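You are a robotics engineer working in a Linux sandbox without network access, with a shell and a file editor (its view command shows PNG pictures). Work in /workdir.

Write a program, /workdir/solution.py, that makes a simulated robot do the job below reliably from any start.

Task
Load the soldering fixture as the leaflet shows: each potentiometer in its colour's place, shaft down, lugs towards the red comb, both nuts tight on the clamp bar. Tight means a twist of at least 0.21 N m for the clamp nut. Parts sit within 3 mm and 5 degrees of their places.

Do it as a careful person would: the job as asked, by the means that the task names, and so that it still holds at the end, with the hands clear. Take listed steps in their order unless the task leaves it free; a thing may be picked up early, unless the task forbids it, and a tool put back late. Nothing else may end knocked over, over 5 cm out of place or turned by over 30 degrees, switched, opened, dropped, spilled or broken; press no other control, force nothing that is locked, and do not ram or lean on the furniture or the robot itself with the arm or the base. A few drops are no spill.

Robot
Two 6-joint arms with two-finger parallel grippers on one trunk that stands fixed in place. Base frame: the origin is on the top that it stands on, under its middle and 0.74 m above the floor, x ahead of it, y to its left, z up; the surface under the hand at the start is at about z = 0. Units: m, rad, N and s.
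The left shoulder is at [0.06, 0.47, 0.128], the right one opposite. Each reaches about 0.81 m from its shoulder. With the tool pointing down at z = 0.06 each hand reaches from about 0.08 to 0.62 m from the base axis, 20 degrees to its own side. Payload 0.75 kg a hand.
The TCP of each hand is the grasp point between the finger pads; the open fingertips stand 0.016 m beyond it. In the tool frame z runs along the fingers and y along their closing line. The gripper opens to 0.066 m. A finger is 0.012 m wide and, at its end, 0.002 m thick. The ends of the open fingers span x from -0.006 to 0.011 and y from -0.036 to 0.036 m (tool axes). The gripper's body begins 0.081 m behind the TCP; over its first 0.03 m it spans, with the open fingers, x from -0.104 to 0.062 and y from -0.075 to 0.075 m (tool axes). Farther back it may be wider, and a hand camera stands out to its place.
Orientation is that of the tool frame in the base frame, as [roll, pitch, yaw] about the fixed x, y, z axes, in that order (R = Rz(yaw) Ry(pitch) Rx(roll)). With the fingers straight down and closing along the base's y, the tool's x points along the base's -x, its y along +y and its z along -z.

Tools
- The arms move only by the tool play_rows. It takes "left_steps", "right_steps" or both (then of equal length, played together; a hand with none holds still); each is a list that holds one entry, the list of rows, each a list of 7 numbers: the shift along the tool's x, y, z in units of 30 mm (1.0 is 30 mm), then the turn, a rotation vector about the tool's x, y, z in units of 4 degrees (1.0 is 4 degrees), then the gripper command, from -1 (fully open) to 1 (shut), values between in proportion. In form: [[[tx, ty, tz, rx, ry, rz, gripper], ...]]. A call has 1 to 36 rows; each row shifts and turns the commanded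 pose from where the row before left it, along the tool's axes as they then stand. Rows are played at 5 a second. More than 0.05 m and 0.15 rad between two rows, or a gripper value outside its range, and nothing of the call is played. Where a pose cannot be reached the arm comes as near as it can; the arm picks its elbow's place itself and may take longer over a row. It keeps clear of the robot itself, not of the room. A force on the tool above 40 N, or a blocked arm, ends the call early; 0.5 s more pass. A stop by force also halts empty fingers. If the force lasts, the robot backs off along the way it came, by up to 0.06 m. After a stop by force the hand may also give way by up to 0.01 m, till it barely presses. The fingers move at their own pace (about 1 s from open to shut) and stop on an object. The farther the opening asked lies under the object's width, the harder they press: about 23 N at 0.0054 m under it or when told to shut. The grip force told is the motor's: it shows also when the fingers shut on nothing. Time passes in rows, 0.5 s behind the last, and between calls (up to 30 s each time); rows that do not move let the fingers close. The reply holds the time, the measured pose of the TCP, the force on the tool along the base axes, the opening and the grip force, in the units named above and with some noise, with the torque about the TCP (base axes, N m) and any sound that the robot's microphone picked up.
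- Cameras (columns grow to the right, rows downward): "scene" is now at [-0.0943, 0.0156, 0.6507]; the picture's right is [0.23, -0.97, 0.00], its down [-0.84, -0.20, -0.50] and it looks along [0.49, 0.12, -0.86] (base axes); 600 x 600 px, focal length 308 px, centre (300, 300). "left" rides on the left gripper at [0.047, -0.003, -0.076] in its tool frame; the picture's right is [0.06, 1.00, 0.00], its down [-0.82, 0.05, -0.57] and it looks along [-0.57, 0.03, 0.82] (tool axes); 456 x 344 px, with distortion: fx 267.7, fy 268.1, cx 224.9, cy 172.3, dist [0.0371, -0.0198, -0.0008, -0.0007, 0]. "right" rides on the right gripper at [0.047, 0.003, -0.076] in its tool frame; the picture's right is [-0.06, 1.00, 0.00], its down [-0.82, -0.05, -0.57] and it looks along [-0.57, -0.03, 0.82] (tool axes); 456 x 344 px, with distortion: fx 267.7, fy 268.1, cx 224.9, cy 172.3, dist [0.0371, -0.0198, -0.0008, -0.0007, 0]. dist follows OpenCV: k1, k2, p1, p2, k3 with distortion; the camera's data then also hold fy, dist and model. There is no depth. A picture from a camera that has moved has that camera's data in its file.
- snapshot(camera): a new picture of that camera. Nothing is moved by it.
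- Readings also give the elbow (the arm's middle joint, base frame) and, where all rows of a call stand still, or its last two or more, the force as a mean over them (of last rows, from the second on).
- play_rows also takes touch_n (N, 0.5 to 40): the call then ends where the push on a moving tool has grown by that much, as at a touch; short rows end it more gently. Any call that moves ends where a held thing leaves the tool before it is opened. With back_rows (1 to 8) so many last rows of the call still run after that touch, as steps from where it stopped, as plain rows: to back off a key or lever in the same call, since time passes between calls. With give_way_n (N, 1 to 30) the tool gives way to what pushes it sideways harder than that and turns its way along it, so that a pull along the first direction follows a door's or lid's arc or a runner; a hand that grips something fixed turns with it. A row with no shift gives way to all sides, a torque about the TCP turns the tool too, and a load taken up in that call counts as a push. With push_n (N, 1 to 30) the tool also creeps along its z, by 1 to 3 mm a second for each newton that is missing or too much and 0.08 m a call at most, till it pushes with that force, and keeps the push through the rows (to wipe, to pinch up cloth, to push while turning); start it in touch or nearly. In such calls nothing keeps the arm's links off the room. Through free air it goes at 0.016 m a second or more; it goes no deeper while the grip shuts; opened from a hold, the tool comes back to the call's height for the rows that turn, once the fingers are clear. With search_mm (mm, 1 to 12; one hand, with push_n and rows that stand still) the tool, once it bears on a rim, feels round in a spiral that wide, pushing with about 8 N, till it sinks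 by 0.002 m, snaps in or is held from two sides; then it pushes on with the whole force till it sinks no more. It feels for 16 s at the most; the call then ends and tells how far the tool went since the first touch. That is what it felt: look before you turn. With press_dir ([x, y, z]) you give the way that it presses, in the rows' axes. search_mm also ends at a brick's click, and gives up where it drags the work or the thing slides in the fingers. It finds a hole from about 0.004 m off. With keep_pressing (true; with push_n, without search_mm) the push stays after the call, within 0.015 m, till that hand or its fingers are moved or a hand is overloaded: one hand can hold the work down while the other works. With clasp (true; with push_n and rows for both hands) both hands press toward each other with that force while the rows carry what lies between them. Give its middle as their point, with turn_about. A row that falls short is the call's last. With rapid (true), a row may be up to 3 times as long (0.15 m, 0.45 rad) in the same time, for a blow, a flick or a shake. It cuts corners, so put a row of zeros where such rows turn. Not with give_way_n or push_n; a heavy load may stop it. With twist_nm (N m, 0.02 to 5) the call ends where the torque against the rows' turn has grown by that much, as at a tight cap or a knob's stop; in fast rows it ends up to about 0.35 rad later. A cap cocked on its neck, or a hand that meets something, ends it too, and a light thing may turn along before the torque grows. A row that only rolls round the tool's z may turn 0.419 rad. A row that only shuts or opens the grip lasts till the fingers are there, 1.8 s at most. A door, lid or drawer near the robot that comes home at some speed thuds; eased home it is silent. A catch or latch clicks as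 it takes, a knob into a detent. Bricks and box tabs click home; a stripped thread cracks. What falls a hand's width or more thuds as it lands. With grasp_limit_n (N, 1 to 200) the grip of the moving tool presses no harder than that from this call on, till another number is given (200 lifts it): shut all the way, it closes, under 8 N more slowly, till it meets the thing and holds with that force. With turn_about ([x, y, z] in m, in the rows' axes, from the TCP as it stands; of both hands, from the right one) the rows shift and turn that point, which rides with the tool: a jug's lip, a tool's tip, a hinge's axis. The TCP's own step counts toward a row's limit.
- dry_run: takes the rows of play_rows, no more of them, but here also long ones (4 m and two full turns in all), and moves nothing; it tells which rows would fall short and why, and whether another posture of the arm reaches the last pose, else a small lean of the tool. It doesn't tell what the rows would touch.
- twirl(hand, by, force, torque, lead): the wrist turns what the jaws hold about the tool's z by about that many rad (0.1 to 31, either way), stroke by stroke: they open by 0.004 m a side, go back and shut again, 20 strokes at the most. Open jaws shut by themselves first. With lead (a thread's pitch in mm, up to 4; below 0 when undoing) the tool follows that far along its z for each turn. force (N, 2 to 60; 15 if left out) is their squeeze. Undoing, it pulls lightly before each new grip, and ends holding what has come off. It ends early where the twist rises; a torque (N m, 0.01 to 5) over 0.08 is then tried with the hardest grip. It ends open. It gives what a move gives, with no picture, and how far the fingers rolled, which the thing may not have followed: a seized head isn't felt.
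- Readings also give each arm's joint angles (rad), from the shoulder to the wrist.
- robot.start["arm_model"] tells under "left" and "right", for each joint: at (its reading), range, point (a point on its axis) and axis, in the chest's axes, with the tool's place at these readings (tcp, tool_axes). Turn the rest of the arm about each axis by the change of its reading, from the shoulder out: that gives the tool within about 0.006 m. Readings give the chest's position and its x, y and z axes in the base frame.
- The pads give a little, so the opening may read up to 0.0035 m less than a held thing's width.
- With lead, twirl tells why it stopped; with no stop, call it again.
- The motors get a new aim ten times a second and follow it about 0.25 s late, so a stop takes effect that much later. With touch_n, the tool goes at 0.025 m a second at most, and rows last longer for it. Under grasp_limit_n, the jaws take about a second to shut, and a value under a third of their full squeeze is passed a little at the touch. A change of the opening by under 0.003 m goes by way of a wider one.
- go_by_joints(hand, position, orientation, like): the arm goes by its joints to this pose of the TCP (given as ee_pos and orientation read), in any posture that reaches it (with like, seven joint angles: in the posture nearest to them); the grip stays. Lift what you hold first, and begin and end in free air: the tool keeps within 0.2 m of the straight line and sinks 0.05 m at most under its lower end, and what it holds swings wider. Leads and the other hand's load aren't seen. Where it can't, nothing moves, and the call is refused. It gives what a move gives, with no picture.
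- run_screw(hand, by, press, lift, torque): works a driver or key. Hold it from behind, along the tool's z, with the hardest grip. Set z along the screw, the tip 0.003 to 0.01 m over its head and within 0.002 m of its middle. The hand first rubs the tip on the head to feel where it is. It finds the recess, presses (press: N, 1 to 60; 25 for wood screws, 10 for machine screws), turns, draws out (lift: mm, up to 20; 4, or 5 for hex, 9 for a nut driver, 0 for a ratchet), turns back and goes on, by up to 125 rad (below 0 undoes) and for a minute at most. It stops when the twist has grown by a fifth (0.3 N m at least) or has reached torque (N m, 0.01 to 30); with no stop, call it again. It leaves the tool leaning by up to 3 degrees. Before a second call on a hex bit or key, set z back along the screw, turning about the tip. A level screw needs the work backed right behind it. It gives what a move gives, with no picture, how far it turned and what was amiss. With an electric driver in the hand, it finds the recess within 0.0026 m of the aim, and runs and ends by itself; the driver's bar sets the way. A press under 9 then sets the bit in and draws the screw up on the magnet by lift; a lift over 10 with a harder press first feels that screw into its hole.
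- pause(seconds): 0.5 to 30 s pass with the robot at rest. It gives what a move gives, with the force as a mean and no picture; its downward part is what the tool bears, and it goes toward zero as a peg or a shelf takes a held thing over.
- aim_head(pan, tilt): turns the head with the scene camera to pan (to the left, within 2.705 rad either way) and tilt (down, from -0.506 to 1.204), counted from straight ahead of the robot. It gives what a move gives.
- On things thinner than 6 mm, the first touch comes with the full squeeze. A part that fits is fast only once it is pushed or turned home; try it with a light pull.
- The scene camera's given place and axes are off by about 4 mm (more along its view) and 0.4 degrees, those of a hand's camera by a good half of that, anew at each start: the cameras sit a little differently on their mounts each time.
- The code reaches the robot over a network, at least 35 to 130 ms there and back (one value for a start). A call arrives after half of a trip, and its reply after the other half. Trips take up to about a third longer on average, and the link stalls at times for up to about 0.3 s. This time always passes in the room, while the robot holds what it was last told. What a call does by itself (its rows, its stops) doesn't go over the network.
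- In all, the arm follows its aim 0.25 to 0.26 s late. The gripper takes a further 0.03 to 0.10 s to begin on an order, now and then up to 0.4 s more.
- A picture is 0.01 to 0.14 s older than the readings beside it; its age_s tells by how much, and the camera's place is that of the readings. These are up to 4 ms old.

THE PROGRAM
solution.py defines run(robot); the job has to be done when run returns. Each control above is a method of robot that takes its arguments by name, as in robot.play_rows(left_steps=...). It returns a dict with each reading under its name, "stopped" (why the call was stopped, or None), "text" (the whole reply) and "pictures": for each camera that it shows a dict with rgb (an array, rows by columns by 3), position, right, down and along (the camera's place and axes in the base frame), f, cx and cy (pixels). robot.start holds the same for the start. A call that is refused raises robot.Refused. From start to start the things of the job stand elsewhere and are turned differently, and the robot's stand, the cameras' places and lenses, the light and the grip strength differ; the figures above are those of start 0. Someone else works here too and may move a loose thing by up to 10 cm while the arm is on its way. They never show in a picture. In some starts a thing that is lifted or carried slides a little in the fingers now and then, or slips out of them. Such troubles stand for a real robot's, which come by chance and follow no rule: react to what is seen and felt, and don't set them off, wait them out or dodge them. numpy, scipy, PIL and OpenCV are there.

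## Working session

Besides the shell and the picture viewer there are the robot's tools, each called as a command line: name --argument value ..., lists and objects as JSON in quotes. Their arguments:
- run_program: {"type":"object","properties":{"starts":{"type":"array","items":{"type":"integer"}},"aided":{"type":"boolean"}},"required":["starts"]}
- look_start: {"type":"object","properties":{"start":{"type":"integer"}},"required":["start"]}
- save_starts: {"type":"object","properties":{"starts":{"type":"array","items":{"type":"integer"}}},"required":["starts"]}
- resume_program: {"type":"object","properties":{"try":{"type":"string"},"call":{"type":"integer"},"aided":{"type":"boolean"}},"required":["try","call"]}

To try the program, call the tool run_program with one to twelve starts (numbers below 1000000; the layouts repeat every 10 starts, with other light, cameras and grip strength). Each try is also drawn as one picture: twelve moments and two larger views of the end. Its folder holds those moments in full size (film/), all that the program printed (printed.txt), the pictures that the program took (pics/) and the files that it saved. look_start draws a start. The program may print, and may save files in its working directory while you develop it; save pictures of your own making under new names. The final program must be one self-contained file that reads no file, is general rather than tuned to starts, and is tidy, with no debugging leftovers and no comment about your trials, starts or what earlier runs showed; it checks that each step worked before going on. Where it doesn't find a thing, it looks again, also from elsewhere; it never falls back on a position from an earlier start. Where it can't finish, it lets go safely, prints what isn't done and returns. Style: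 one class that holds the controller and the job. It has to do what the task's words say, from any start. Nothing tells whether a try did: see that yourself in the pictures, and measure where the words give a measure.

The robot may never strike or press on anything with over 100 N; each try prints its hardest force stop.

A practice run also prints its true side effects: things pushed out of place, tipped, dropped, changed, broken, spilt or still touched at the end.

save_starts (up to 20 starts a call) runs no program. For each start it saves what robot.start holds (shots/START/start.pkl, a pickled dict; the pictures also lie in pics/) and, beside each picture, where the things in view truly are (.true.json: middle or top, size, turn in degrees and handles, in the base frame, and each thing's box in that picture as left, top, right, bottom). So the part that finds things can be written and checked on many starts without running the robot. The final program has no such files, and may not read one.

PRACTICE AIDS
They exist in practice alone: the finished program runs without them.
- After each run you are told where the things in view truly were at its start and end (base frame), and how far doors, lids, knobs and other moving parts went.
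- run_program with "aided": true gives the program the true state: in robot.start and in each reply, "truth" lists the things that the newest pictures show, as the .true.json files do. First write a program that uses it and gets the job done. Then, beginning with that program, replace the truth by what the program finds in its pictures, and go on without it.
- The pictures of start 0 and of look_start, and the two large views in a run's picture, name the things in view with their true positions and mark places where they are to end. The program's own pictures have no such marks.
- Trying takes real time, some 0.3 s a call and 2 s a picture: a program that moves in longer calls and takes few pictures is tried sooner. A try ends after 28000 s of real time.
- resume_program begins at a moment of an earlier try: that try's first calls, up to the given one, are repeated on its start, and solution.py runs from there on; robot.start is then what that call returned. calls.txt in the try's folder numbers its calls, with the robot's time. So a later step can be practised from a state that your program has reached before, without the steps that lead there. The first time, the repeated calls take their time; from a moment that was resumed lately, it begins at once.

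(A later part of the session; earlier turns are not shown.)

```bash
cd /workdir && ls && cat src/00_head.py && cat src/10_shapes.py
```

```text
an1.py
build.py
built.py
dbg.py
dev.py
e1.py
ed.py
fing.py
fing2.py
geo1.py
kin.py
m1.py
m10.py
m2.py
m3.py
m4.py
m5.py
m6.py
m7.py
m8.py
m9.py
mont.py
ortho0.py
pics
runs
sfm.py
sfm2.py
sfm3.py
shots
solution.py
src
start0
t1.py
t2.py
t3.py
tmp
"""Load the soldering fixture: nest bar, comb, eight potentiometers, clamp bar and two nuts.

The arms' readings are too coarse for these fits, so one Kalman state holds the arms' calibration,
the cameras' mounts and the pose of every part, and each picture refines it by matching the parts'
outlines. The joints are driven against their friction to the angles that this state asks for.
"""
from functools import lru_cache
from itertools import product
from types import SimpleNamespace

import cv2
import numpy as np
from scipy.spatial import ConvexHull
from scipy.spatial.transform import Rotation

MM = 0.001
DEG = np.pi / 180
SIDE = {"left": 1, "right": -1}
UPPER_ARM, ELBOW_OFFSET, FOREARM, WRIST_TO_TCP = 0.3, 0.05955, 0.3, 0.1997
FULL_OPENING = 0.066

# Fixture frame, in mm: origin on the table midway between the studs, x along the bars, -y to the comb.
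PLATE_TOP, STUD_X, STUD_TOP = 10, 142, 70
PIN_X, PIN_Y, PIN_TOP = 124, -66, 26
NEST_TOP, SHAFT, POT_TOP, CLAMP_TOP = 22, 20, 32, 14
PLACES_X = (np.arange(8) - 3.5) * 31
PLACE_COLOURS = ("green", "green", "blue", "green", "blue", "blue", "green", "blue")
BENCH_X, BENCH_Y = (-460, 450), (-400, 290)
COLOURS = ("green", "blue")
BARS = ("nest", "comb", "clamp")
ENDS = (-1, 1)
STOCK = {"green": 4, "blue": 4, "nut": 2}


def frame(position=(0, 0, 0), turn=(0, 0, 0)):
    pose = np.eye(4)
    pose[:3, :3] = cv2.Rodrigues(np.asarray(turn, float))[0]
    pose[:3, 3] = position
    return pose


def shift(x=0.0, y=0.0, z=0.0):
    return frame((x, y, z))


def spin(x=0.0, y=0.0, z=0.0):
    return frame(turn=(x, y, z))


def inverse(pose):
    back = np.eye(4)
    back[:3, :3] = pose[:3, :3].T
    back[:3, 3] = -pose[:3, 3] @ pose[:3, :3]
    return back


def apply(pose, points):
    return np.asarray(points) @ pose[:3, :3].T + pose[:3, 3]


def turn_of(pose):
    return Rotation.from_matrix(pose[:3, :3]).as_rotvec()


def yaw_of(pose):
    return np.arctan2(pose[1, 0] - pose[0, 1], pose[0, 0] + pose[1, 1])


def wrap(angle):
    return (angle + np.pi) % (2 * np.pi) - np.pi


def unit(vectors):
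    return vectors / np.maximum(np.linalg.norm(vectors, axis=-1, keepdims=True), 1e-12)


def adjoint(pose):
    """Maps a small shift and turn in the pose's own axes to a twist about the outer origin."""
    matrix = np.zeros((6, 6))
    matrix[:3, :3] = matrix[3:, 3:] = pose[:3, :3]
    matrix[:3, 3:] = np.cross(pose[:3, 3], pose[:3, :3].T).T
    return matrix


def tool_down(position, heading, lean=0.0):
    """Tool pose with the camera looking towards `heading` and the fingers leaning that way."""
    return frame(position, (0, 0, heading)) @ spin(y=np.pi - lean)


def box(x, y, z, bevel=0.0):
    """Corner points of a box given by its three spans, its edges rounded by `bevel`."""
    corners = np.array([(a, b, c) for a in x for b in y for c in z], float)
    if not bevel:
        return corners
    outward = np.sign(corners - corners.mean(axis=0))
    arcs = unit(np.array([(a, b, c) for a in (0, 1) for b in (0, 1) for c in (0, 1)][1:], float))
    return (corners[:, None] + bevel * outward[:, None] * (arcs - 1)).reshape(-1, 3)


def cylinder(x, y, z, diameter):
    angles = np.arange(24) * np.pi / 12
    return np.array([(x + diameter / 2 * np.cos(a), y + diameter / 2 * np.sin(a), h) for a in angles for h in z])


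def disc(x, y, z, diameter):
    return cylinder(x, y, (z - 0.01, z + 0.01), diameter)


def bulk(boxes, spacing=4):
    """A body for clearance checks: its boxes (given as low and high corner in mm) and points along their edges."""
    boxes = np.array(boxes, float)
    cloud = [np.roll((value, a, b), axis) for low, high in boxes for axis in range(3)
             for value in np.linspace(low[axis], high[axis], int((high - low)[axis] / spacing) + 2)
             for a in (low[axis - 2], high[axis - 2]) for b in (low[axis - 1], high[axis - 1])]
    return SimpleNamespace(boxes=boxes * MM, cloud=np.unique(cloud, axis=0) * MM)


def shape(solids, marks=(), unseen=(), above=-np.inf, spacing=4):
    """A part's bulk with samples of its edges. Solids and marks are (points in mm, tone) and convex."""
    samples, tones, owners = [], [], []
    for index, (points, tone) in enumerate([*solids, *marks]):
        hull = ConvexHull(points)
        normals = hull.equations[:, :3]
        for face, (corners, neighbours) in enumerate(zip(hull.simplices, hull.neighbors)):
            for opposite, other in enumerate(neighbours):
                a, b = points[np.delete(corners, opposite)] * MM
                if other > face and normals[face] @ normals[other] < 0.9999 and max(a[2], b[2]) > above:
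                    count = int(np.ceil(np.linalg.norm(b - a) / MM))
                    samples += [(a + (b - a) * (k + 0.5) / count, (b - a) / count, normals[face], normals[other])
                                for k in range(count)]
                    tones += [tone] * count
                    owners += [index if index < len(solids) else -1] * count
    model = bulk([(p.min(axis=0), p.max(axis=0)) for p in [points for points, _ in solids] + list(unseen)], spacing)
    model.at, model.along, model.face_a, model.face_b = np.array(samples).transpose(1, 0, 2)
    model.tone, model.owner, model.rank = np.array(tones), np.array(owners), np.arange(len(tones)) * 0.618034 % 1
    return model


def part_shapes():
    posts = [x + s * 8.8 for x in PLACES_X for s in ENDS]
    shapes = {
        "plate": shape([(box((-160.2, 160.2), (-88, 37), (0, PLATE_TOP)), "dark")],
                       unseen=[cylinder(s * STUD_X, 0, (PLATE_TOP, STUD_TOP), 6) for s in ENDS]
                       + [cylinder(s * PIN_X, PIN_Y, (PLATE_TOP, PIN_TOP), 6) for s in ENDS]
                       + [box((-182, 182), (-37.5, -13.5), (0, 6))]),
        "nest": shape([], [(disc(x, 0, NEST_TOP, 7.2), "dark") for x in PLACES_X[:-1]]
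                      + [(disc(s * STUD_X, 0, NEST_TOP, 6.4), "dark") for s in ENDS]
                      + [(box((x - 1.5, x + 1.5), (-13.5, -9.5), (NEST_TOP, 25)), "dark") for x in posts],
                      unseen=[box((-153, 153), (-14, 14), (0, NEST_TOP))]),
        "comb": shape([(box((-133, 133), (-7, 7), (0, 22)), "red")]
                      + [(box((x - 12.5, x + 12.5), (-7, 7), (20, 28), 1), "red") for x in PLACES_X[1:] - 15.5],
                      [(disc(s * PIN_X, 0, 22, 6.6), "dark") for s in ENDS], spacing=6),
        "clamp": shape([(box((-153, 153), (-7, 7), (0, CLAMP_TOP)), "orange")],
                       [(disc(s * STUD_X, 0, CLAMP_TOP, 6.7), "dark") for s in ENDS]),
        "nut": shape([(cylinder(0, 0, (3, 15), 29.4), "dark")], [(disc(0, 0, 15, 5.4), "dark")],
                     unseen=[cylinder(0, 0, (0, 3), 16)]),
        "rack": shape([(box((-52, 52), (-100, 100), (0, 24)), "wood")]),
        "leaflet": shape([(box((-210, 210), (0, 3), (0, 281)), "pale")], spacing=12),
    }
    for colour in COLOURS:
        shapes[colour] = shape([(box((-8, 8), (-8, 8), (SHAFT, POT_TOP), 1.5), colour)],
                               [(disc(0, 0, POT_TOP, 9.7), "pale")],
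                               unseen=[cylinder(0, 0, (0, SHAFT), 6), box((-6.5, 6.5), (-20, -8), (20, 21.5))])
    for s in ENDS:
        corners = [(2.6 + x * (5.2 + 0.2 * up), s * y, 16 - up)
                   for x in ENDS for up in (0, 36) for y in (0.04 * up, 0.5 + 0.44 * up)]
        shapes[f"finger{s}"] = shape([(np.array(corners), "dark")], above=0)
    return shapes


@lru_cache
def gripper_bulk(opening):
    """The fingers, rails, camera, bracket and wrist in the tool frame, for an opening in mm."""
    steps = (0, 5, 10, 16, 24, 34, 48, 66, 97)
    fingers = [np.sort([(-2.8 - 0.2 * up, s * opening / 2, 16 - up),
                        (8 + 0.2 * up, s * (opening / 2 + min(1.5 + 0.43 * up, 34)), 16 - start)], axis=0)
               for s in ENDS for start, up in zip(steps, steps[1:])]
    return bulk(fingers + [((-32, -75, -130), (32, 75, -78)), ((25, -28, -115), (65, 28, -62)),
                           ((-106, -32, -170), (0, 32, -79)), ((-45, -45, -240), (45, 45, -110))], 400)


def pot_surface():
    """Points on a potentiometer with their normals, areas and looks: body, disc, lug board or bare metal."""
    grid = np.arange(-7, 8, 2)
    patches = []
    for s, a, b in product(ENDS, grid, grid):
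        looks = 0 if np.hypot(a, b) > 4 + s else 2 - s
        patches.append(((a, b, 26 + 6 * s), (0, 0, s), 4, looks))
        if abs(b) < 6:
            patches += [((8 * s, a, 26 + b), (s, 0, 0), 4, 0), ((a, 8 * s, 26 + b), (0, s, 0), 4, 0)]
            if a < 4:
                patches.append(((b * 1.08, a - 12, 20.7 + 0.7 * s), (0, 0, s), 4.3, 2 if a > -2 else 3))
    for angle, z in product(np.arange(8) * np.pi / 4, range(1, SHAFT, 2)):
        patches.append(((3 * np.cos(angle), 3 * np.sin(angle), z), (np.cos(angle), np.sin(angle), 0), 4.7, 3))
    points, normals, areas, looks = map(np.array, zip(*patches))
    return SimpleNamespace(points=(points - (0, 0, 26)) * MM, normals=normals, areas=areas * MM ** 2, looks=looks)


def tone_of(rgb, tone):
    """A value that is about one higher on a surface of this tone than beside it."""
    red, green, blue = rgb[..., 0], rgb[..., 1], rgb[..., 2]
    if tone == "blue":
        return 2 * (blue - red) / (blue + red + 20)
    if tone == "green":
        return 3.5 * (2 * green - red - blue) / (2 * green + red + blue + 40)
    if tone == "red":
        return 2 * (red - green) / (red + green + 20)
    if tone == "orange":
        return 1.8 * (red - blue) / (red + blue + 20)
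    if tone == "wood":
        return 3 * (red - blue) / (red + blue + 20)
    if tone == "pale":
        return np.log(red + 8)
    return -1.6 * np.log((red + green + blue) / 3 + 8)


def crossings(starts, ends, boxes):
    """Where each line, counted from 0 at its start to 1 at its end, enters each box."""
    step = (ends - starts)[:, None]
    step = np.where(np.abs(step) < 1e-9, 1e-9, step)
    low, high = (boxes[:, 0] - starts) / step, (boxes[:, 1] - starts) / step
    enter, leave = np.minimum(low, high).max(axis=2), np.maximum(low, high).min(axis=2)
    return np.where((enter < leave) & (leave > 0), enter, np.inf)
```

```bash
cd /workdir && cat src/20_class.py
```

```text
class FixtureLoader:
    """The controller of both arms and the job."""

    MATCH = 0.55
    ARM_SPREAD = np.r_[np.array([0.7, 0.7, 1.0, 3, 3, 3]) * DEG, [7 * MM] * 3, [0.4 * DEG] * 3]
    PLAY_SPREAD = np.r_[[0.6 * MM] * 3, [0.15 * DEG] * 3]
    MOUNT_SPREAD = np.r_[[2.5 * MM] * 3, [0.25 * DEG] * 3]
    SCENE_SPREAD = np.r_[4 * MM, 4 * MM, 7 * MM, [0.45 * DEG] * 3]

    UPPER_ARM_BULK = bulk([((-15, -60, -30), (30, 60, 310)), ((0, -55, 270), (95, 55, 330))], 400)
    FOREARM_BULK = bulk([((-35, -45, -20), (35, 45, 330))], 60)
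    TRUNK_BULK = bulk([((-55, -55, 0), (55, 55, 25)), ((-36, -36, 0), (36, 36, 560))], 30)
    BASE_BULK = bulk([((-105, -48, 0), (105, 48, 20)), ((-48, -105, 0), (48, 105, 20)), ((-80, -80, 0), (80, 80, 20)),
                      ((-195, -60, 0), (72, 60, 80)), ((-50, -75, 0), (50, 75, 150))], 15)

    def __init__(self, robot):
        self.robot = robot
        self.shapes = part_shapes()
        self.random = np.random.default_rng(0)
        self.state, self.covariance, self.slots = np.zeros(0), np.zeros((0, 0)), {}
        self.things, self.count = {}, 0
        self.surface = pot_surface()
        self.arms = {hand: self.new_arm(hand) for hand in SIDE}
        self.set_slot("scene", self.SCENE_SPREAD)

    # ------------------------------------------------------------------ kinematics

    def new_arm(self, hand):
        start = self.robot.start
        model = start["arm_model"][hand]
        signs = np.array([-SIDE[hand], 1, 1, -SIDE[hand], 1, -SIDE[hand]])
        joints = [0, 1, 3, 4, 5, 6]
        self.set_slot(hand, self.ARM_SPREAD)
        self.set_slot(hand + " play", self.PLAY_SPREAD)
        self.set_slot(hand + " mount", self.MOUNT_SPREAD)
        q = signs * np.array(start[hand + "_joint angles"])[joints]
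        return SimpleNamespace(
            shoulder=np.add(model["point"][1], start["chest position"]), limits=np.array(model["range"])[joints],
            signs=signs, joints=joints, q=q, seen_q=q, aim=q, grip=-1.0, opening=start[hand + "_opening"],
            mount=inverse(self.read_pose(start, hand)) @ self.picture_pose(start["pictures"][hand]))

    @staticmethod
    def read_pose(reply, hand):
        return frame(reply[hand + "_ee_pos"], Rotation.from_euler("xyz", reply[hand + "_orientation"]).as_rotvec())

    def links(self, hand, q):
        """Frames at the base, shoulder, elbow, forearm, wrist and TCP for these joint angles."""
        base = frame(self.arms[hand].shoulder, (0, 0, q[0]))
        shoulder = base @ spin(y=q[1])
        elbow = shoulder @ frame((ELBOW_OFFSET, 0, UPPER_ARM), (0, q[2], 0))
        forearm = elbow @ spin(z=q[3])
        wrist = forearm @ frame((0, 0, FOREARM), (0, q[4], 0))
        return base, shoulder, elbow, forearm, wrist, wrist @ frame((0, 0, WRIST_TO_TCP), (0, 0, q[5]))

    def joint_twists(self, hand, q):
        links = self.links(hand, q)
        axes = np.array([link[:3, axis] for link, axis in zip(links, (2, 1, 1, 2, 1, 2))])
        return np.vstack([np.cross([link[:3, 3] for link in links], axes).T, axes.T])

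    def solve(self, hand, pose):
        """Joint angles (elbow up, wrist unflipped) that read as this pose, or None out of reach."""
        x, y, z = apply(pose, (0, 0, -WRIST_TO_TCP)) - self.arms[hand].shoulder
        upper, bend = np.hypot(UPPER_ARM, ELBOW_OFFSET), np.arctan2(ELBOW_OFFSET, UPPER_ARM)
        cosine = (x * x + y * y + z * z - upper ** 2 - FOREARM ** 2) / (2 * upper * FOREARM)
        if abs(cosine) > 1:
            return None
        fold = np.arccos(cosine)
        base = np.arctan2(y, x)
        shoulder = np.arctan2(np.hypot(x, y), z) - np.arctan2(FOREARM * np.sin(fold), upper + FOREARM * cosine) - bend
        wrist = inverse(spin(z=base) @ spin(y=shoulder + fold + bend)) @ pose
        return np.array([base, shoulder, fold + bend, np.arctan2(wrist[1, 2], wrist[0, 2]),
                         np.arccos(np.clip(wrist[2, 2], -1, 1)), np.arctan2(wrist[2, 1], -wrist[2, 0])])

    def tool(self, hand, q=None):
        """Where the tool truly is at these readings, as far as is known."""
        error, play = self.value(hand), self.value(hand + " play")
        read = self.links(hand, (self.arms[hand].q if q is None else q) + error[:6])[-1]
        return frame(error[6:9], error[9:]) @ read @ frame(play[:3], play[3:])

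    def joints_for(self, hand, pose):
        """The readings at which the tool truly has this pose, or None."""
        error, play = self.value(hand), self.value(hand + " play")
        q = self.solve(hand, inverse(frame(error[6:9], error[9:])) @ pose @ inverse(frame(play[:3], play[3:])))
        return None if q is None else q - error[:6]

    # ------------------------------------------------------------------ what is known

    def value(self, name):
        return self.state[self.slots[name]]

    def set_slot(self, name, spread):
        """Gives the state a fresh, independent block of unknowns."""
        if name not in self.slots:
            self.slots[name] = slice(len(self.state), len(self.state) + len(spread))
            self.state = np.pad(self.state, (0, len(spread)))
            self.covariance = np.pad(self.covariance, (0, len(spread)))
        self.state[self.slots[name]] = 0
        self.covariance[self.slots[name]] = self.covariance[:, self.slots[name]] = 0
        self.loosen(name, spread)

    def loosen(self, name, spread):
        self.covariance[self.slots[name], self.slots[name]] += np.diag(np.square(spread))

    def put(self, name, kind, pose, spread, hand=None):
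        """Notes a thing at a pose, in the room or in a hand's tool frame; spread is in mm and degrees."""
        self.things[name] = SimpleNamespace(kind=kind, anchor=pose, hand=hand, examined=False, seated=False)
        self.set_slot(name, np.multiply(spread, [MM] * 3 + [DEG] * 3))

    def forget(self, name):
        gone = self.slots.pop(name)
        keep = np.delete(np.arange(len(self.state)), gone)
        self.state, self.covariance = self.state[keep], self.covariance[np.ix_(keep, keep)]
        self.slots = {key: slot if slot.start < gone.start else slice(slot.start - 6, slot.stop - 6)
                      for key, slot in self.slots.items()}
        del self.things[name]

    def named(self, *kinds):
        return [name for name, thing in self.things.items() if thing.kind in kinds]

    def local_pose(self, name):
        return self.things[name].anchor @ frame(self.value(name)[:3], self.value(name)[3:])

    def pose(self, name):
        hand = self.things[name].hand
        return self.tool(hand) @ self.local_pose(name) if hand else self.local_pose(name)

    def tool_twists(self, hand):
        """How each unknown moves the tool."""
        twists = np.zeros((6, len(self.state)))
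        twists[:, self.slots[hand]] = np.hstack([self.joint_twists(hand, self.arms[hand].q + self.value(hand)[:6]),
                                                 np.eye(6)])
        twists[:, self.slots[hand + " play"]] = adjoint(self.tool(hand))
        return twists

    def thing_twists(self, name):
        hand = self.things[name].hand
        twists = self.tool_twists(hand) if hand else np.zeros((6, len(self.state)))
        twists[:, self.slots[name]] = adjoint(self.pose(name))
        return twists

    # ------------------------------------------------------------------ cameras

    @staticmethod
    def picture_pose(picture):
        axes = np.column_stack([picture["right"], picture["down"], picture["along"]])
        return frame(picture["position"], Rotation.from_matrix(axes).as_rotvec())

    def make_view(self, camera, picture):
        rgb = cv2.GaussianBlur(picture["rgb"].astype(np.float32), (0, 0), 0.5)
        sample = rgb[::4, ::4].reshape(-1, 3)
        grey = np.median(sample[(sample.min(axis=1) > 0.65 * sample.max(axis=1)) & (sample[:, 1] >= np.median(sample))], axis=0)
        view = SimpleNamespace(
            camera=camera, rgb=rgb * (140 / grey), noise=0.5 if camera == "scene" else 0.3,
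            given=self.picture_pose(picture), focal=np.array([picture["f"], picture.get("fy", picture["f"])]),
            centre=np.array([picture["cx"], picture["cy"]]), lens=np.array(picture.get("dist", np.zeros(5)), float))
        if camera in SIDE:
            arm = self.arms[camera]
            arm.q = self.solve(camera, view.given @ inverse(arm.mount))
        for hand, arm in self.arms.items():
            kept = np.exp(-np.abs(arm.q - arm.seen_q) @ [2, 2, 2, 1, 1, 1])
            slot = self.slots[hand + " play"]
            self.state[slot] *= kept
            self.covariance[slot] *= kept
            self.covariance[:, slot] *= kept
            self.loosen(hand + " play", self.PLAY_SPREAD * np.sqrt(1 - kept ** 2))
            arm.seen_q = arm.q
        return view

    def eye(self, view):
        """The camera's true pose."""
        if view.camera == "scene":
            return view.given @ frame(self.value("scene")[:3], self.value("scene")[3:])
        return self.tool(view.camera) @ self.mount(view.camera)

    def mount(self, hand):
        error = self.value(hand + " mount")
        return self.arms[hand].mount @ frame(error[:3], error[3:])

    def eye_twists(self, view):
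        held = view.camera in SIDE
        twists = self.tool_twists(view.camera) if held else np.zeros((6, len(self.state)))
        twists[:, self.slots[view.camera + " mount" if held else "scene"]] = adjoint(self.eye(view))
        return twists

    @staticmethod
    def pixels(view, points):
        """Pixels of points in the camera's frame."""
        flat = np.clip(points[..., :2] / np.maximum(points[..., 2:], 1e-4), -1.5, 1.5)
        x, y = flat[..., 0], flat[..., 1]
        k1, k2, p1, p2, _ = view.lens
        r2 = x * x + y * y
        radial = 1 + k1 * r2 + k2 * r2 * r2
        bent = np.stack([x * radial + 2 * p1 * x * y + p2 * (r2 + 2 * x * x),
                         y * radial + 2 * p2 * x * y + p1 * (r2 + 2 * y * y)], axis=-1)
        return bent * view.focal + view.centre

    def on_level(self, view, pixels, height):
        """Where the rays through these pixels meet a level plane."""
        flat = cv2.undistortPoints(((np.reshape(pixels, (-1, 1, 2)) - view.centre) / view.focal), np.eye(3), view.lens)
        eye = self.eye(view)
        rays = np.pad(flat[:, 0], ((0, 0), (0, 1)), constant_values=1) @ eye[:3, :3].T
        return eye[:3, 3] + rays * ((height - eye[2, 3]) / np.minimum(rays[:, 2:], -1e-3))

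    def free_pixels(self, view, margin=3):
        """The part of a picture that the camera's own fingers leave free."""
        free = np.ones(view.rgb.shape[:2], np.uint8)
        if view.camera in SIDE:
            to_camera = inverse(self.mount(view.camera))
            for s in (-1, 1):
                corners = np.array([(16.5, 20, -28), (8, 0, 16), (-2.8, 0, 16), (-15, 2, -40)]) * MM
                corners[:, 1] = s * (corners[:, 1] + self.arms[view.camera].opening / 2)
                outer, near, far, inner = self.pixels(view, apply(to_camera, corners))
                knuckle = near + (outer - near) * 46 / max(outer[1] - near[1], 1)
                outline = [near, far, far + 4 * (inner - far), (228 + s * 500, 700), knuckle + (s * 500, -15), knuckle]
                cv2.fillPoly(free, [np.int32(outline)], 0)
        return cv2.erode(free, np.ones((2 * margin + 1,) * 2, np.uint8), borderValue=0)

    def arm_bodies(self, hand, q=None, opening=None):
        """(pose, bulk) of an arm's upper arm, forearm and gripper."""
        q = self.arms[hand].q if q is None else q
        _, shoulder, elbow, *_ = self.links(hand, q)
        opening = self.arms[hand].opening if opening is None else opening
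        return [(shoulder, self.UPPER_ARM_BULK), (elbow, self.FOREARM_BULK),
                (self.tool(hand, q), gripper_bulk(round(opening / MM)))]

    def bodies(self, hand, skip=()):
        """(pose, bulk) of all that is known but this arm and the things in `skip`."""
        found = [(self.pose(name), self.shapes[thing.kind]) for name, thing in self.things.items() if name not in skip]
        found += [(np.eye(4), self.TRUNK_BULK)] + [(shift(*arm.shoulder[:2]), self.BASE_BULK) for arm in self.arms.values()]
        return found + [body for other in SIDE if other != hand for body in self.arm_bodies(other)]

    def hidden(self, view, points, skip=()):
        """Which of these points in the room lie behind a known thing or an arm."""
        origin = self.eye(view)[:3, 3]
        covered = np.zeros(len(points), bool)
        for pose, body in self.bodies(view.camera, skip):
            to_local = inverse(pose)
            boxes = body.boxes + np.array([[0.6], [-0.6]]) * MM
            covered |= crossings(apply(to_local, origin), apply(to_local, points), boxes).min(axis=1) < 0.999
        return covered

    def uncovered(self, view, skip=()):
        """The pixels that no arm or known thing covers, but for those in `skip`."""
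        free, to_camera = self.free_pixels(view), inverse(self.eye(view))
        for pose, body in self.bodies(view.camera, skip):
            for corners in body.boxes:
                points = apply(to_camera @ pose, box(*corners.T))
                if points[:, 2].min() < 0.01 < points[:, 2].max():
                    points = apply(to_camera @ pose, bulk([corners / MM], 15).cloud)
                if len(points := points[points[:, 2] > 0.01]):
                    cv2.fillConvexPoly(free, cv2.convexHull(np.int32(self.pixels(view, points).round())), 0)
        return free

    # ------------------------------------------------------------------ matching outlines

    def outline(self, view, name):
        """The visible outline of a thing: pixels, outward normals and how the unknowns move them."""
        thing = self.things[name]
        model, eye = self.shapes[thing.kind], self.eye(view)
        relative = inverse(eye) @ self.pose(name)
        origin = inverse(relative)[:3, 3]
        sight = model.at - origin
        index = np.flatnonzero(np.sum(sight * model.face_a, 1) * np.sum(sight * model.face_b, 1) < 0)
        points = apply(relative, model.at[index])
        pixel = self.pixels(view, points)
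        along = self.pixels(view, apply(relative, model.at[index] + model.along[index])) - pixel
        outward = unit(np.cross(sight[index], model.along[index]))
        outward *= np.sign(np.sum(outward * (model.face_a + model.face_b)[index], 1))[:, None]
        beside = model.at[index] + outward * np.linalg.norm(sight[index], axis=1)[:, None] * 1.5 / view.focal[0]
        free = self.free_pixels(view) if not thing.kind.startswith("finger") else np.pad(
            np.ones(np.subtract(view.rgb.shape[:2], 8)), 4)
        column, row = np.clip(pixel.round(), 0, np.subtract(free.shape[::-1], 1)).astype(int).T
        keep = (points[:, 2] > 0.02) & (free[row, column] > 0) & (model.rank[index] < np.linalg.norm(along, axis=1) / 2)
        behind = crossings(origin, beside, model.boxes + np.array([[0.05], [-0.05]]) * MM)
        behind[model.owner[index, None] == np.arange(len(model.boxes))] = np.inf
        keep &= behind.min(axis=1) > np.where(model.owner[index] < 0, 0.98, 2)
        keep[keep] = ~self.hidden(view, apply(self.pose(name), beside[keep]), skip=[name])
        index, points, pixel = index[keep], points[keep], pixel[keep]
        normal = unit(along[keep][:, ::-1] * (1, -1))
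        normal *= np.sign(np.sum(normal * (self.pixels(view, apply(relative, beside[keep])) - pixel), 1))[:, None]
        pull = np.column_stack([normal, -np.sum(normal * points[:, :2], 1) / points[:, 2]]) * view.focal[0] / points[:, 2:]
        return SimpleNamespace(name=name, view=view, pixel=pixel, normal=normal, tone=model.tone[index],
                               rows=np.hstack([pull, np.cross(points, pull)]),
                               twists=adjoint(inverse(eye)) @ (self.thing_twists(name) - self.eye_twists(view)))

    def scan(self, edge, reach):
        """Reads the picture across each outline point: offsets, how well an edge fits there, and its steepness."""
        offsets = np.arange(-reach - 2, reach + 2.1, 0.5)
        grid = edge.pixel[:, None] + offsets[:, None] * edge.normal[:, None]
        sideways = 0.7 * edge.normal[:, None, ::-1] * (1, -1)
        rgb = sum(cv2.remap(edge.view.rgb, np.float32(grid + k * sideways), None, cv2.INTER_LINEAR,
                            borderMode=cv2.BORDER_REPLICATE) for k in (-1, 0, 1)) / 3
        fits = np.zeros((len(grid), len(offsets) - 6))
        for tone in set(edge.tone):
            level = tone_of(rgb[edge.tone == tone], tone)
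            fits[edge.tone == tone] = level[:, :-6] - level[:, 6:]
        if not self.things[edge.name].kind.startswith("finger"):
            fits *= cv2.remap(self.free_pixels(edge.view, 2), np.float32(grid[:, 3:-3]), None, cv2.INTER_NEAREST)
        return offsets[3:-3], fits, np.linalg.norm(rgb[:, 4:-2] - rgb[:, 2:-4], axis=2)

    def find_edges(self, edge, limit):
        """Sets each outline point's distance to the edge that it most likely is, and the trust in that."""
        spread = np.sqrt(np.sum(edge.rows @ (edge.twists @ self.covariance @ edge.twists.T) * edge.rows, 1))
        spread = np.clip(spread, 1.0, limit)
        offsets, fits, steep = self.scan(edge, int(2.5 * spread.max() + 1))
        peak = np.zeros(steep.shape, bool)
        peak[:, 1:-1] = (steep[:, 1:-1] >= steep[:, :-2]) & (steep[:, 1:-1] > steep[:, 2:])
        score = peak * np.clip(fits, 0, 0.8) * np.exp(-0.25 * (offsets / spread[:, None]) ** 2)
        rows, best = np.arange(len(score)), np.clip(score.argmax(axis=1), 1, len(offsets) - 2)
        before, at, after = (steep[rows, best + k] for k in (-1, 0, 1))
        edge.gap = offsets[best] + 0.25 * np.clip((before - after) / np.minimum(before - 2 * at + after, -1e-6), -1, 1)
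        edge.trust = peak[rows, best] * np.clip(fits[rows, best] * 4 - 0.6, 0, 1)
        edge.spread = spread

    def search(self, edges):
        """Moves the state to the best of many draws from its uncertainty, for outlines that may be far off."""
        values, vectors = np.linalg.eigh(self.covariance)
        root = vectors * np.sqrt(np.maximum(values, 0))
        moves = [edge.rows @ edge.twists @ root for edge in edges]
        _, sizes, basis = np.linalg.svd(np.vstack(moves), full_matrices=False)
        basis = basis[sizes > 0.7 * np.sqrt(sum(map(len, moves)))]
        if not len(basis):
            return
        moves = [move @ basis.T for move in moves]
        scans = [self.scan(edge, int(min(3.5 * np.linalg.norm(move, axis=1).max() + 3, 70))) for edge, move in zip(edges, moves)]
        draws, width = self.random.normal(size=(1500, len(basis))) * 1.2, 1.0
        for _ in range(7):
            score = -0.004 * np.sum(draws ** 2, axis=1)
            for move, (offsets, fits, _) in zip(moves, scans):
                blur = max(0.6 * width * np.sqrt(np.mean(np.sum(move ** 2, 1))), 1)
                thin = slice(None, None, len(move) // 120 + 1)
                field = cv2.GaussianBlur(np.clip(fits[thin], 0, 0.7), (int(3 * blur) * 2 + 1, 1), blur) * max(blur / 3, 1)
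                place = np.clip((draws @ move[thin].T - offsets[0]) * 2, 0, len(offsets) - 1).round().astype(int)
                score += field[np.arange(len(field)), place].mean(axis=1) * len(move) / sum(map(len, moves))
            best = draws[np.argsort(-score)[:30]]
            width *= 0.55
            draws = np.vstack([best, np.repeat(best, 25, axis=0) + self.random.normal(size=(750, len(basis))) * width * 0.6])
        self.state = self.state + root @ (best[0] @ basis)

    def outlines(self, views, names):
        found = [self.outline(view, name) for view in views for name in names if self.in_sight(view, name)]
        return [edge for edge in found if len(edge.pixel) >= 10]

    def in_sight(self, view, name):
        points = apply(inverse(self.eye(view)) @ self.pose(name), self.shapes[self.things[name].kind].at[::7])
        pixels = self.pixels(view, points[points[:, 2] > 0.02])
        return np.any(np.all((pixels > 0) & (pixels < view.rgb.shape[1::-1]), axis=1))

    def refine(self, views, names, prior):
        """One robust Kalman update from the outlines; returns the new covariance and each thing's matching share."""
        spread = self.covariance
        edges, posterior = [], spread
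        for limit in (4, 3, 1.5, 1):
            edges = self.outlines(views, names)
            for edge in edges:
                self.find_edges(edge, limit)
            origin = self.state.copy()
            for cut in (2.5, 1.6, 1.0, 1.0):
                information, pull = np.zeros_like(spread), np.zeros(len(prior))
                for edge in edges:
                    edge.miss = edge.gap - edge.rows @ (edge.twists @ (self.state - origin))
                    weight = edge.trust * np.clip(1 - (edge.miss / (cut * (edge.spread + 0.3))) ** 2, 0, 1) ** 2
                    weighted = edge.rows.T * weight / (edge.view.noise ** 2 * (1 + len(weight) / 40))
                    information += edge.twists.T @ (weighted @ edge.rows) @ edge.twists
                    pull += edge.twists.T @ (weighted @ (edge.gap + edge.rows @ (edge.twists @ (origin - prior))))
                posterior = np.linalg.solve(np.eye(len(prior)) + spread @ information, spread)
                self.state = prior + posterior @ pull
        self.edges = edges
        hits = {name: [(edge.trust > 0.2) & (np.abs(edge.miss) < 1) for edge in edges if edge.name == name]
                for name in names}
        return (posterior + posterior.T) / 2, {name: np.concatenate(hit).mean() for name, hit in hits.items() if hit}

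    def fit(self, views, names, *searches):
        """Refines the state from these pictures, after a wide search for each group of things in `searches`.

        Returns the matching share of each thing in sight. Things that match badly leave the state as it is.
        """
        prior = self.state.copy()
        for group in searches:
            if edges := self.outlines(views, group):
                self.search(edges)
        covariance, match = self.refine(views, names, prior)
        good = [name for name in match if match[name] >= self.MATCH]
        if not good:
            self.state, covariance = prior, self.covariance
        elif len(good) < len(match):
            covariance, again = self.refine(views, good, prior)
            match.update(again)
        self.covariance = covariance
        return match

    def fit_fingers(self, view):
        """Finds how the hand's camera sits, from the open fingers."""
        names = [f"finger{s}" for s in (-1, 1)]
        for name, s in zip(names, (-1, 1)):
            self.put(name, name, shift(y=s * self.arms[view.camera].opening / 2), [0.1, 0.1, 0.1, 0.2, 0.2, 0.2], view.camera)
        match = self.fit([view], names, names)
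        for name in names:
            self.forget(name)
        return min(match.values(), default=0)
```

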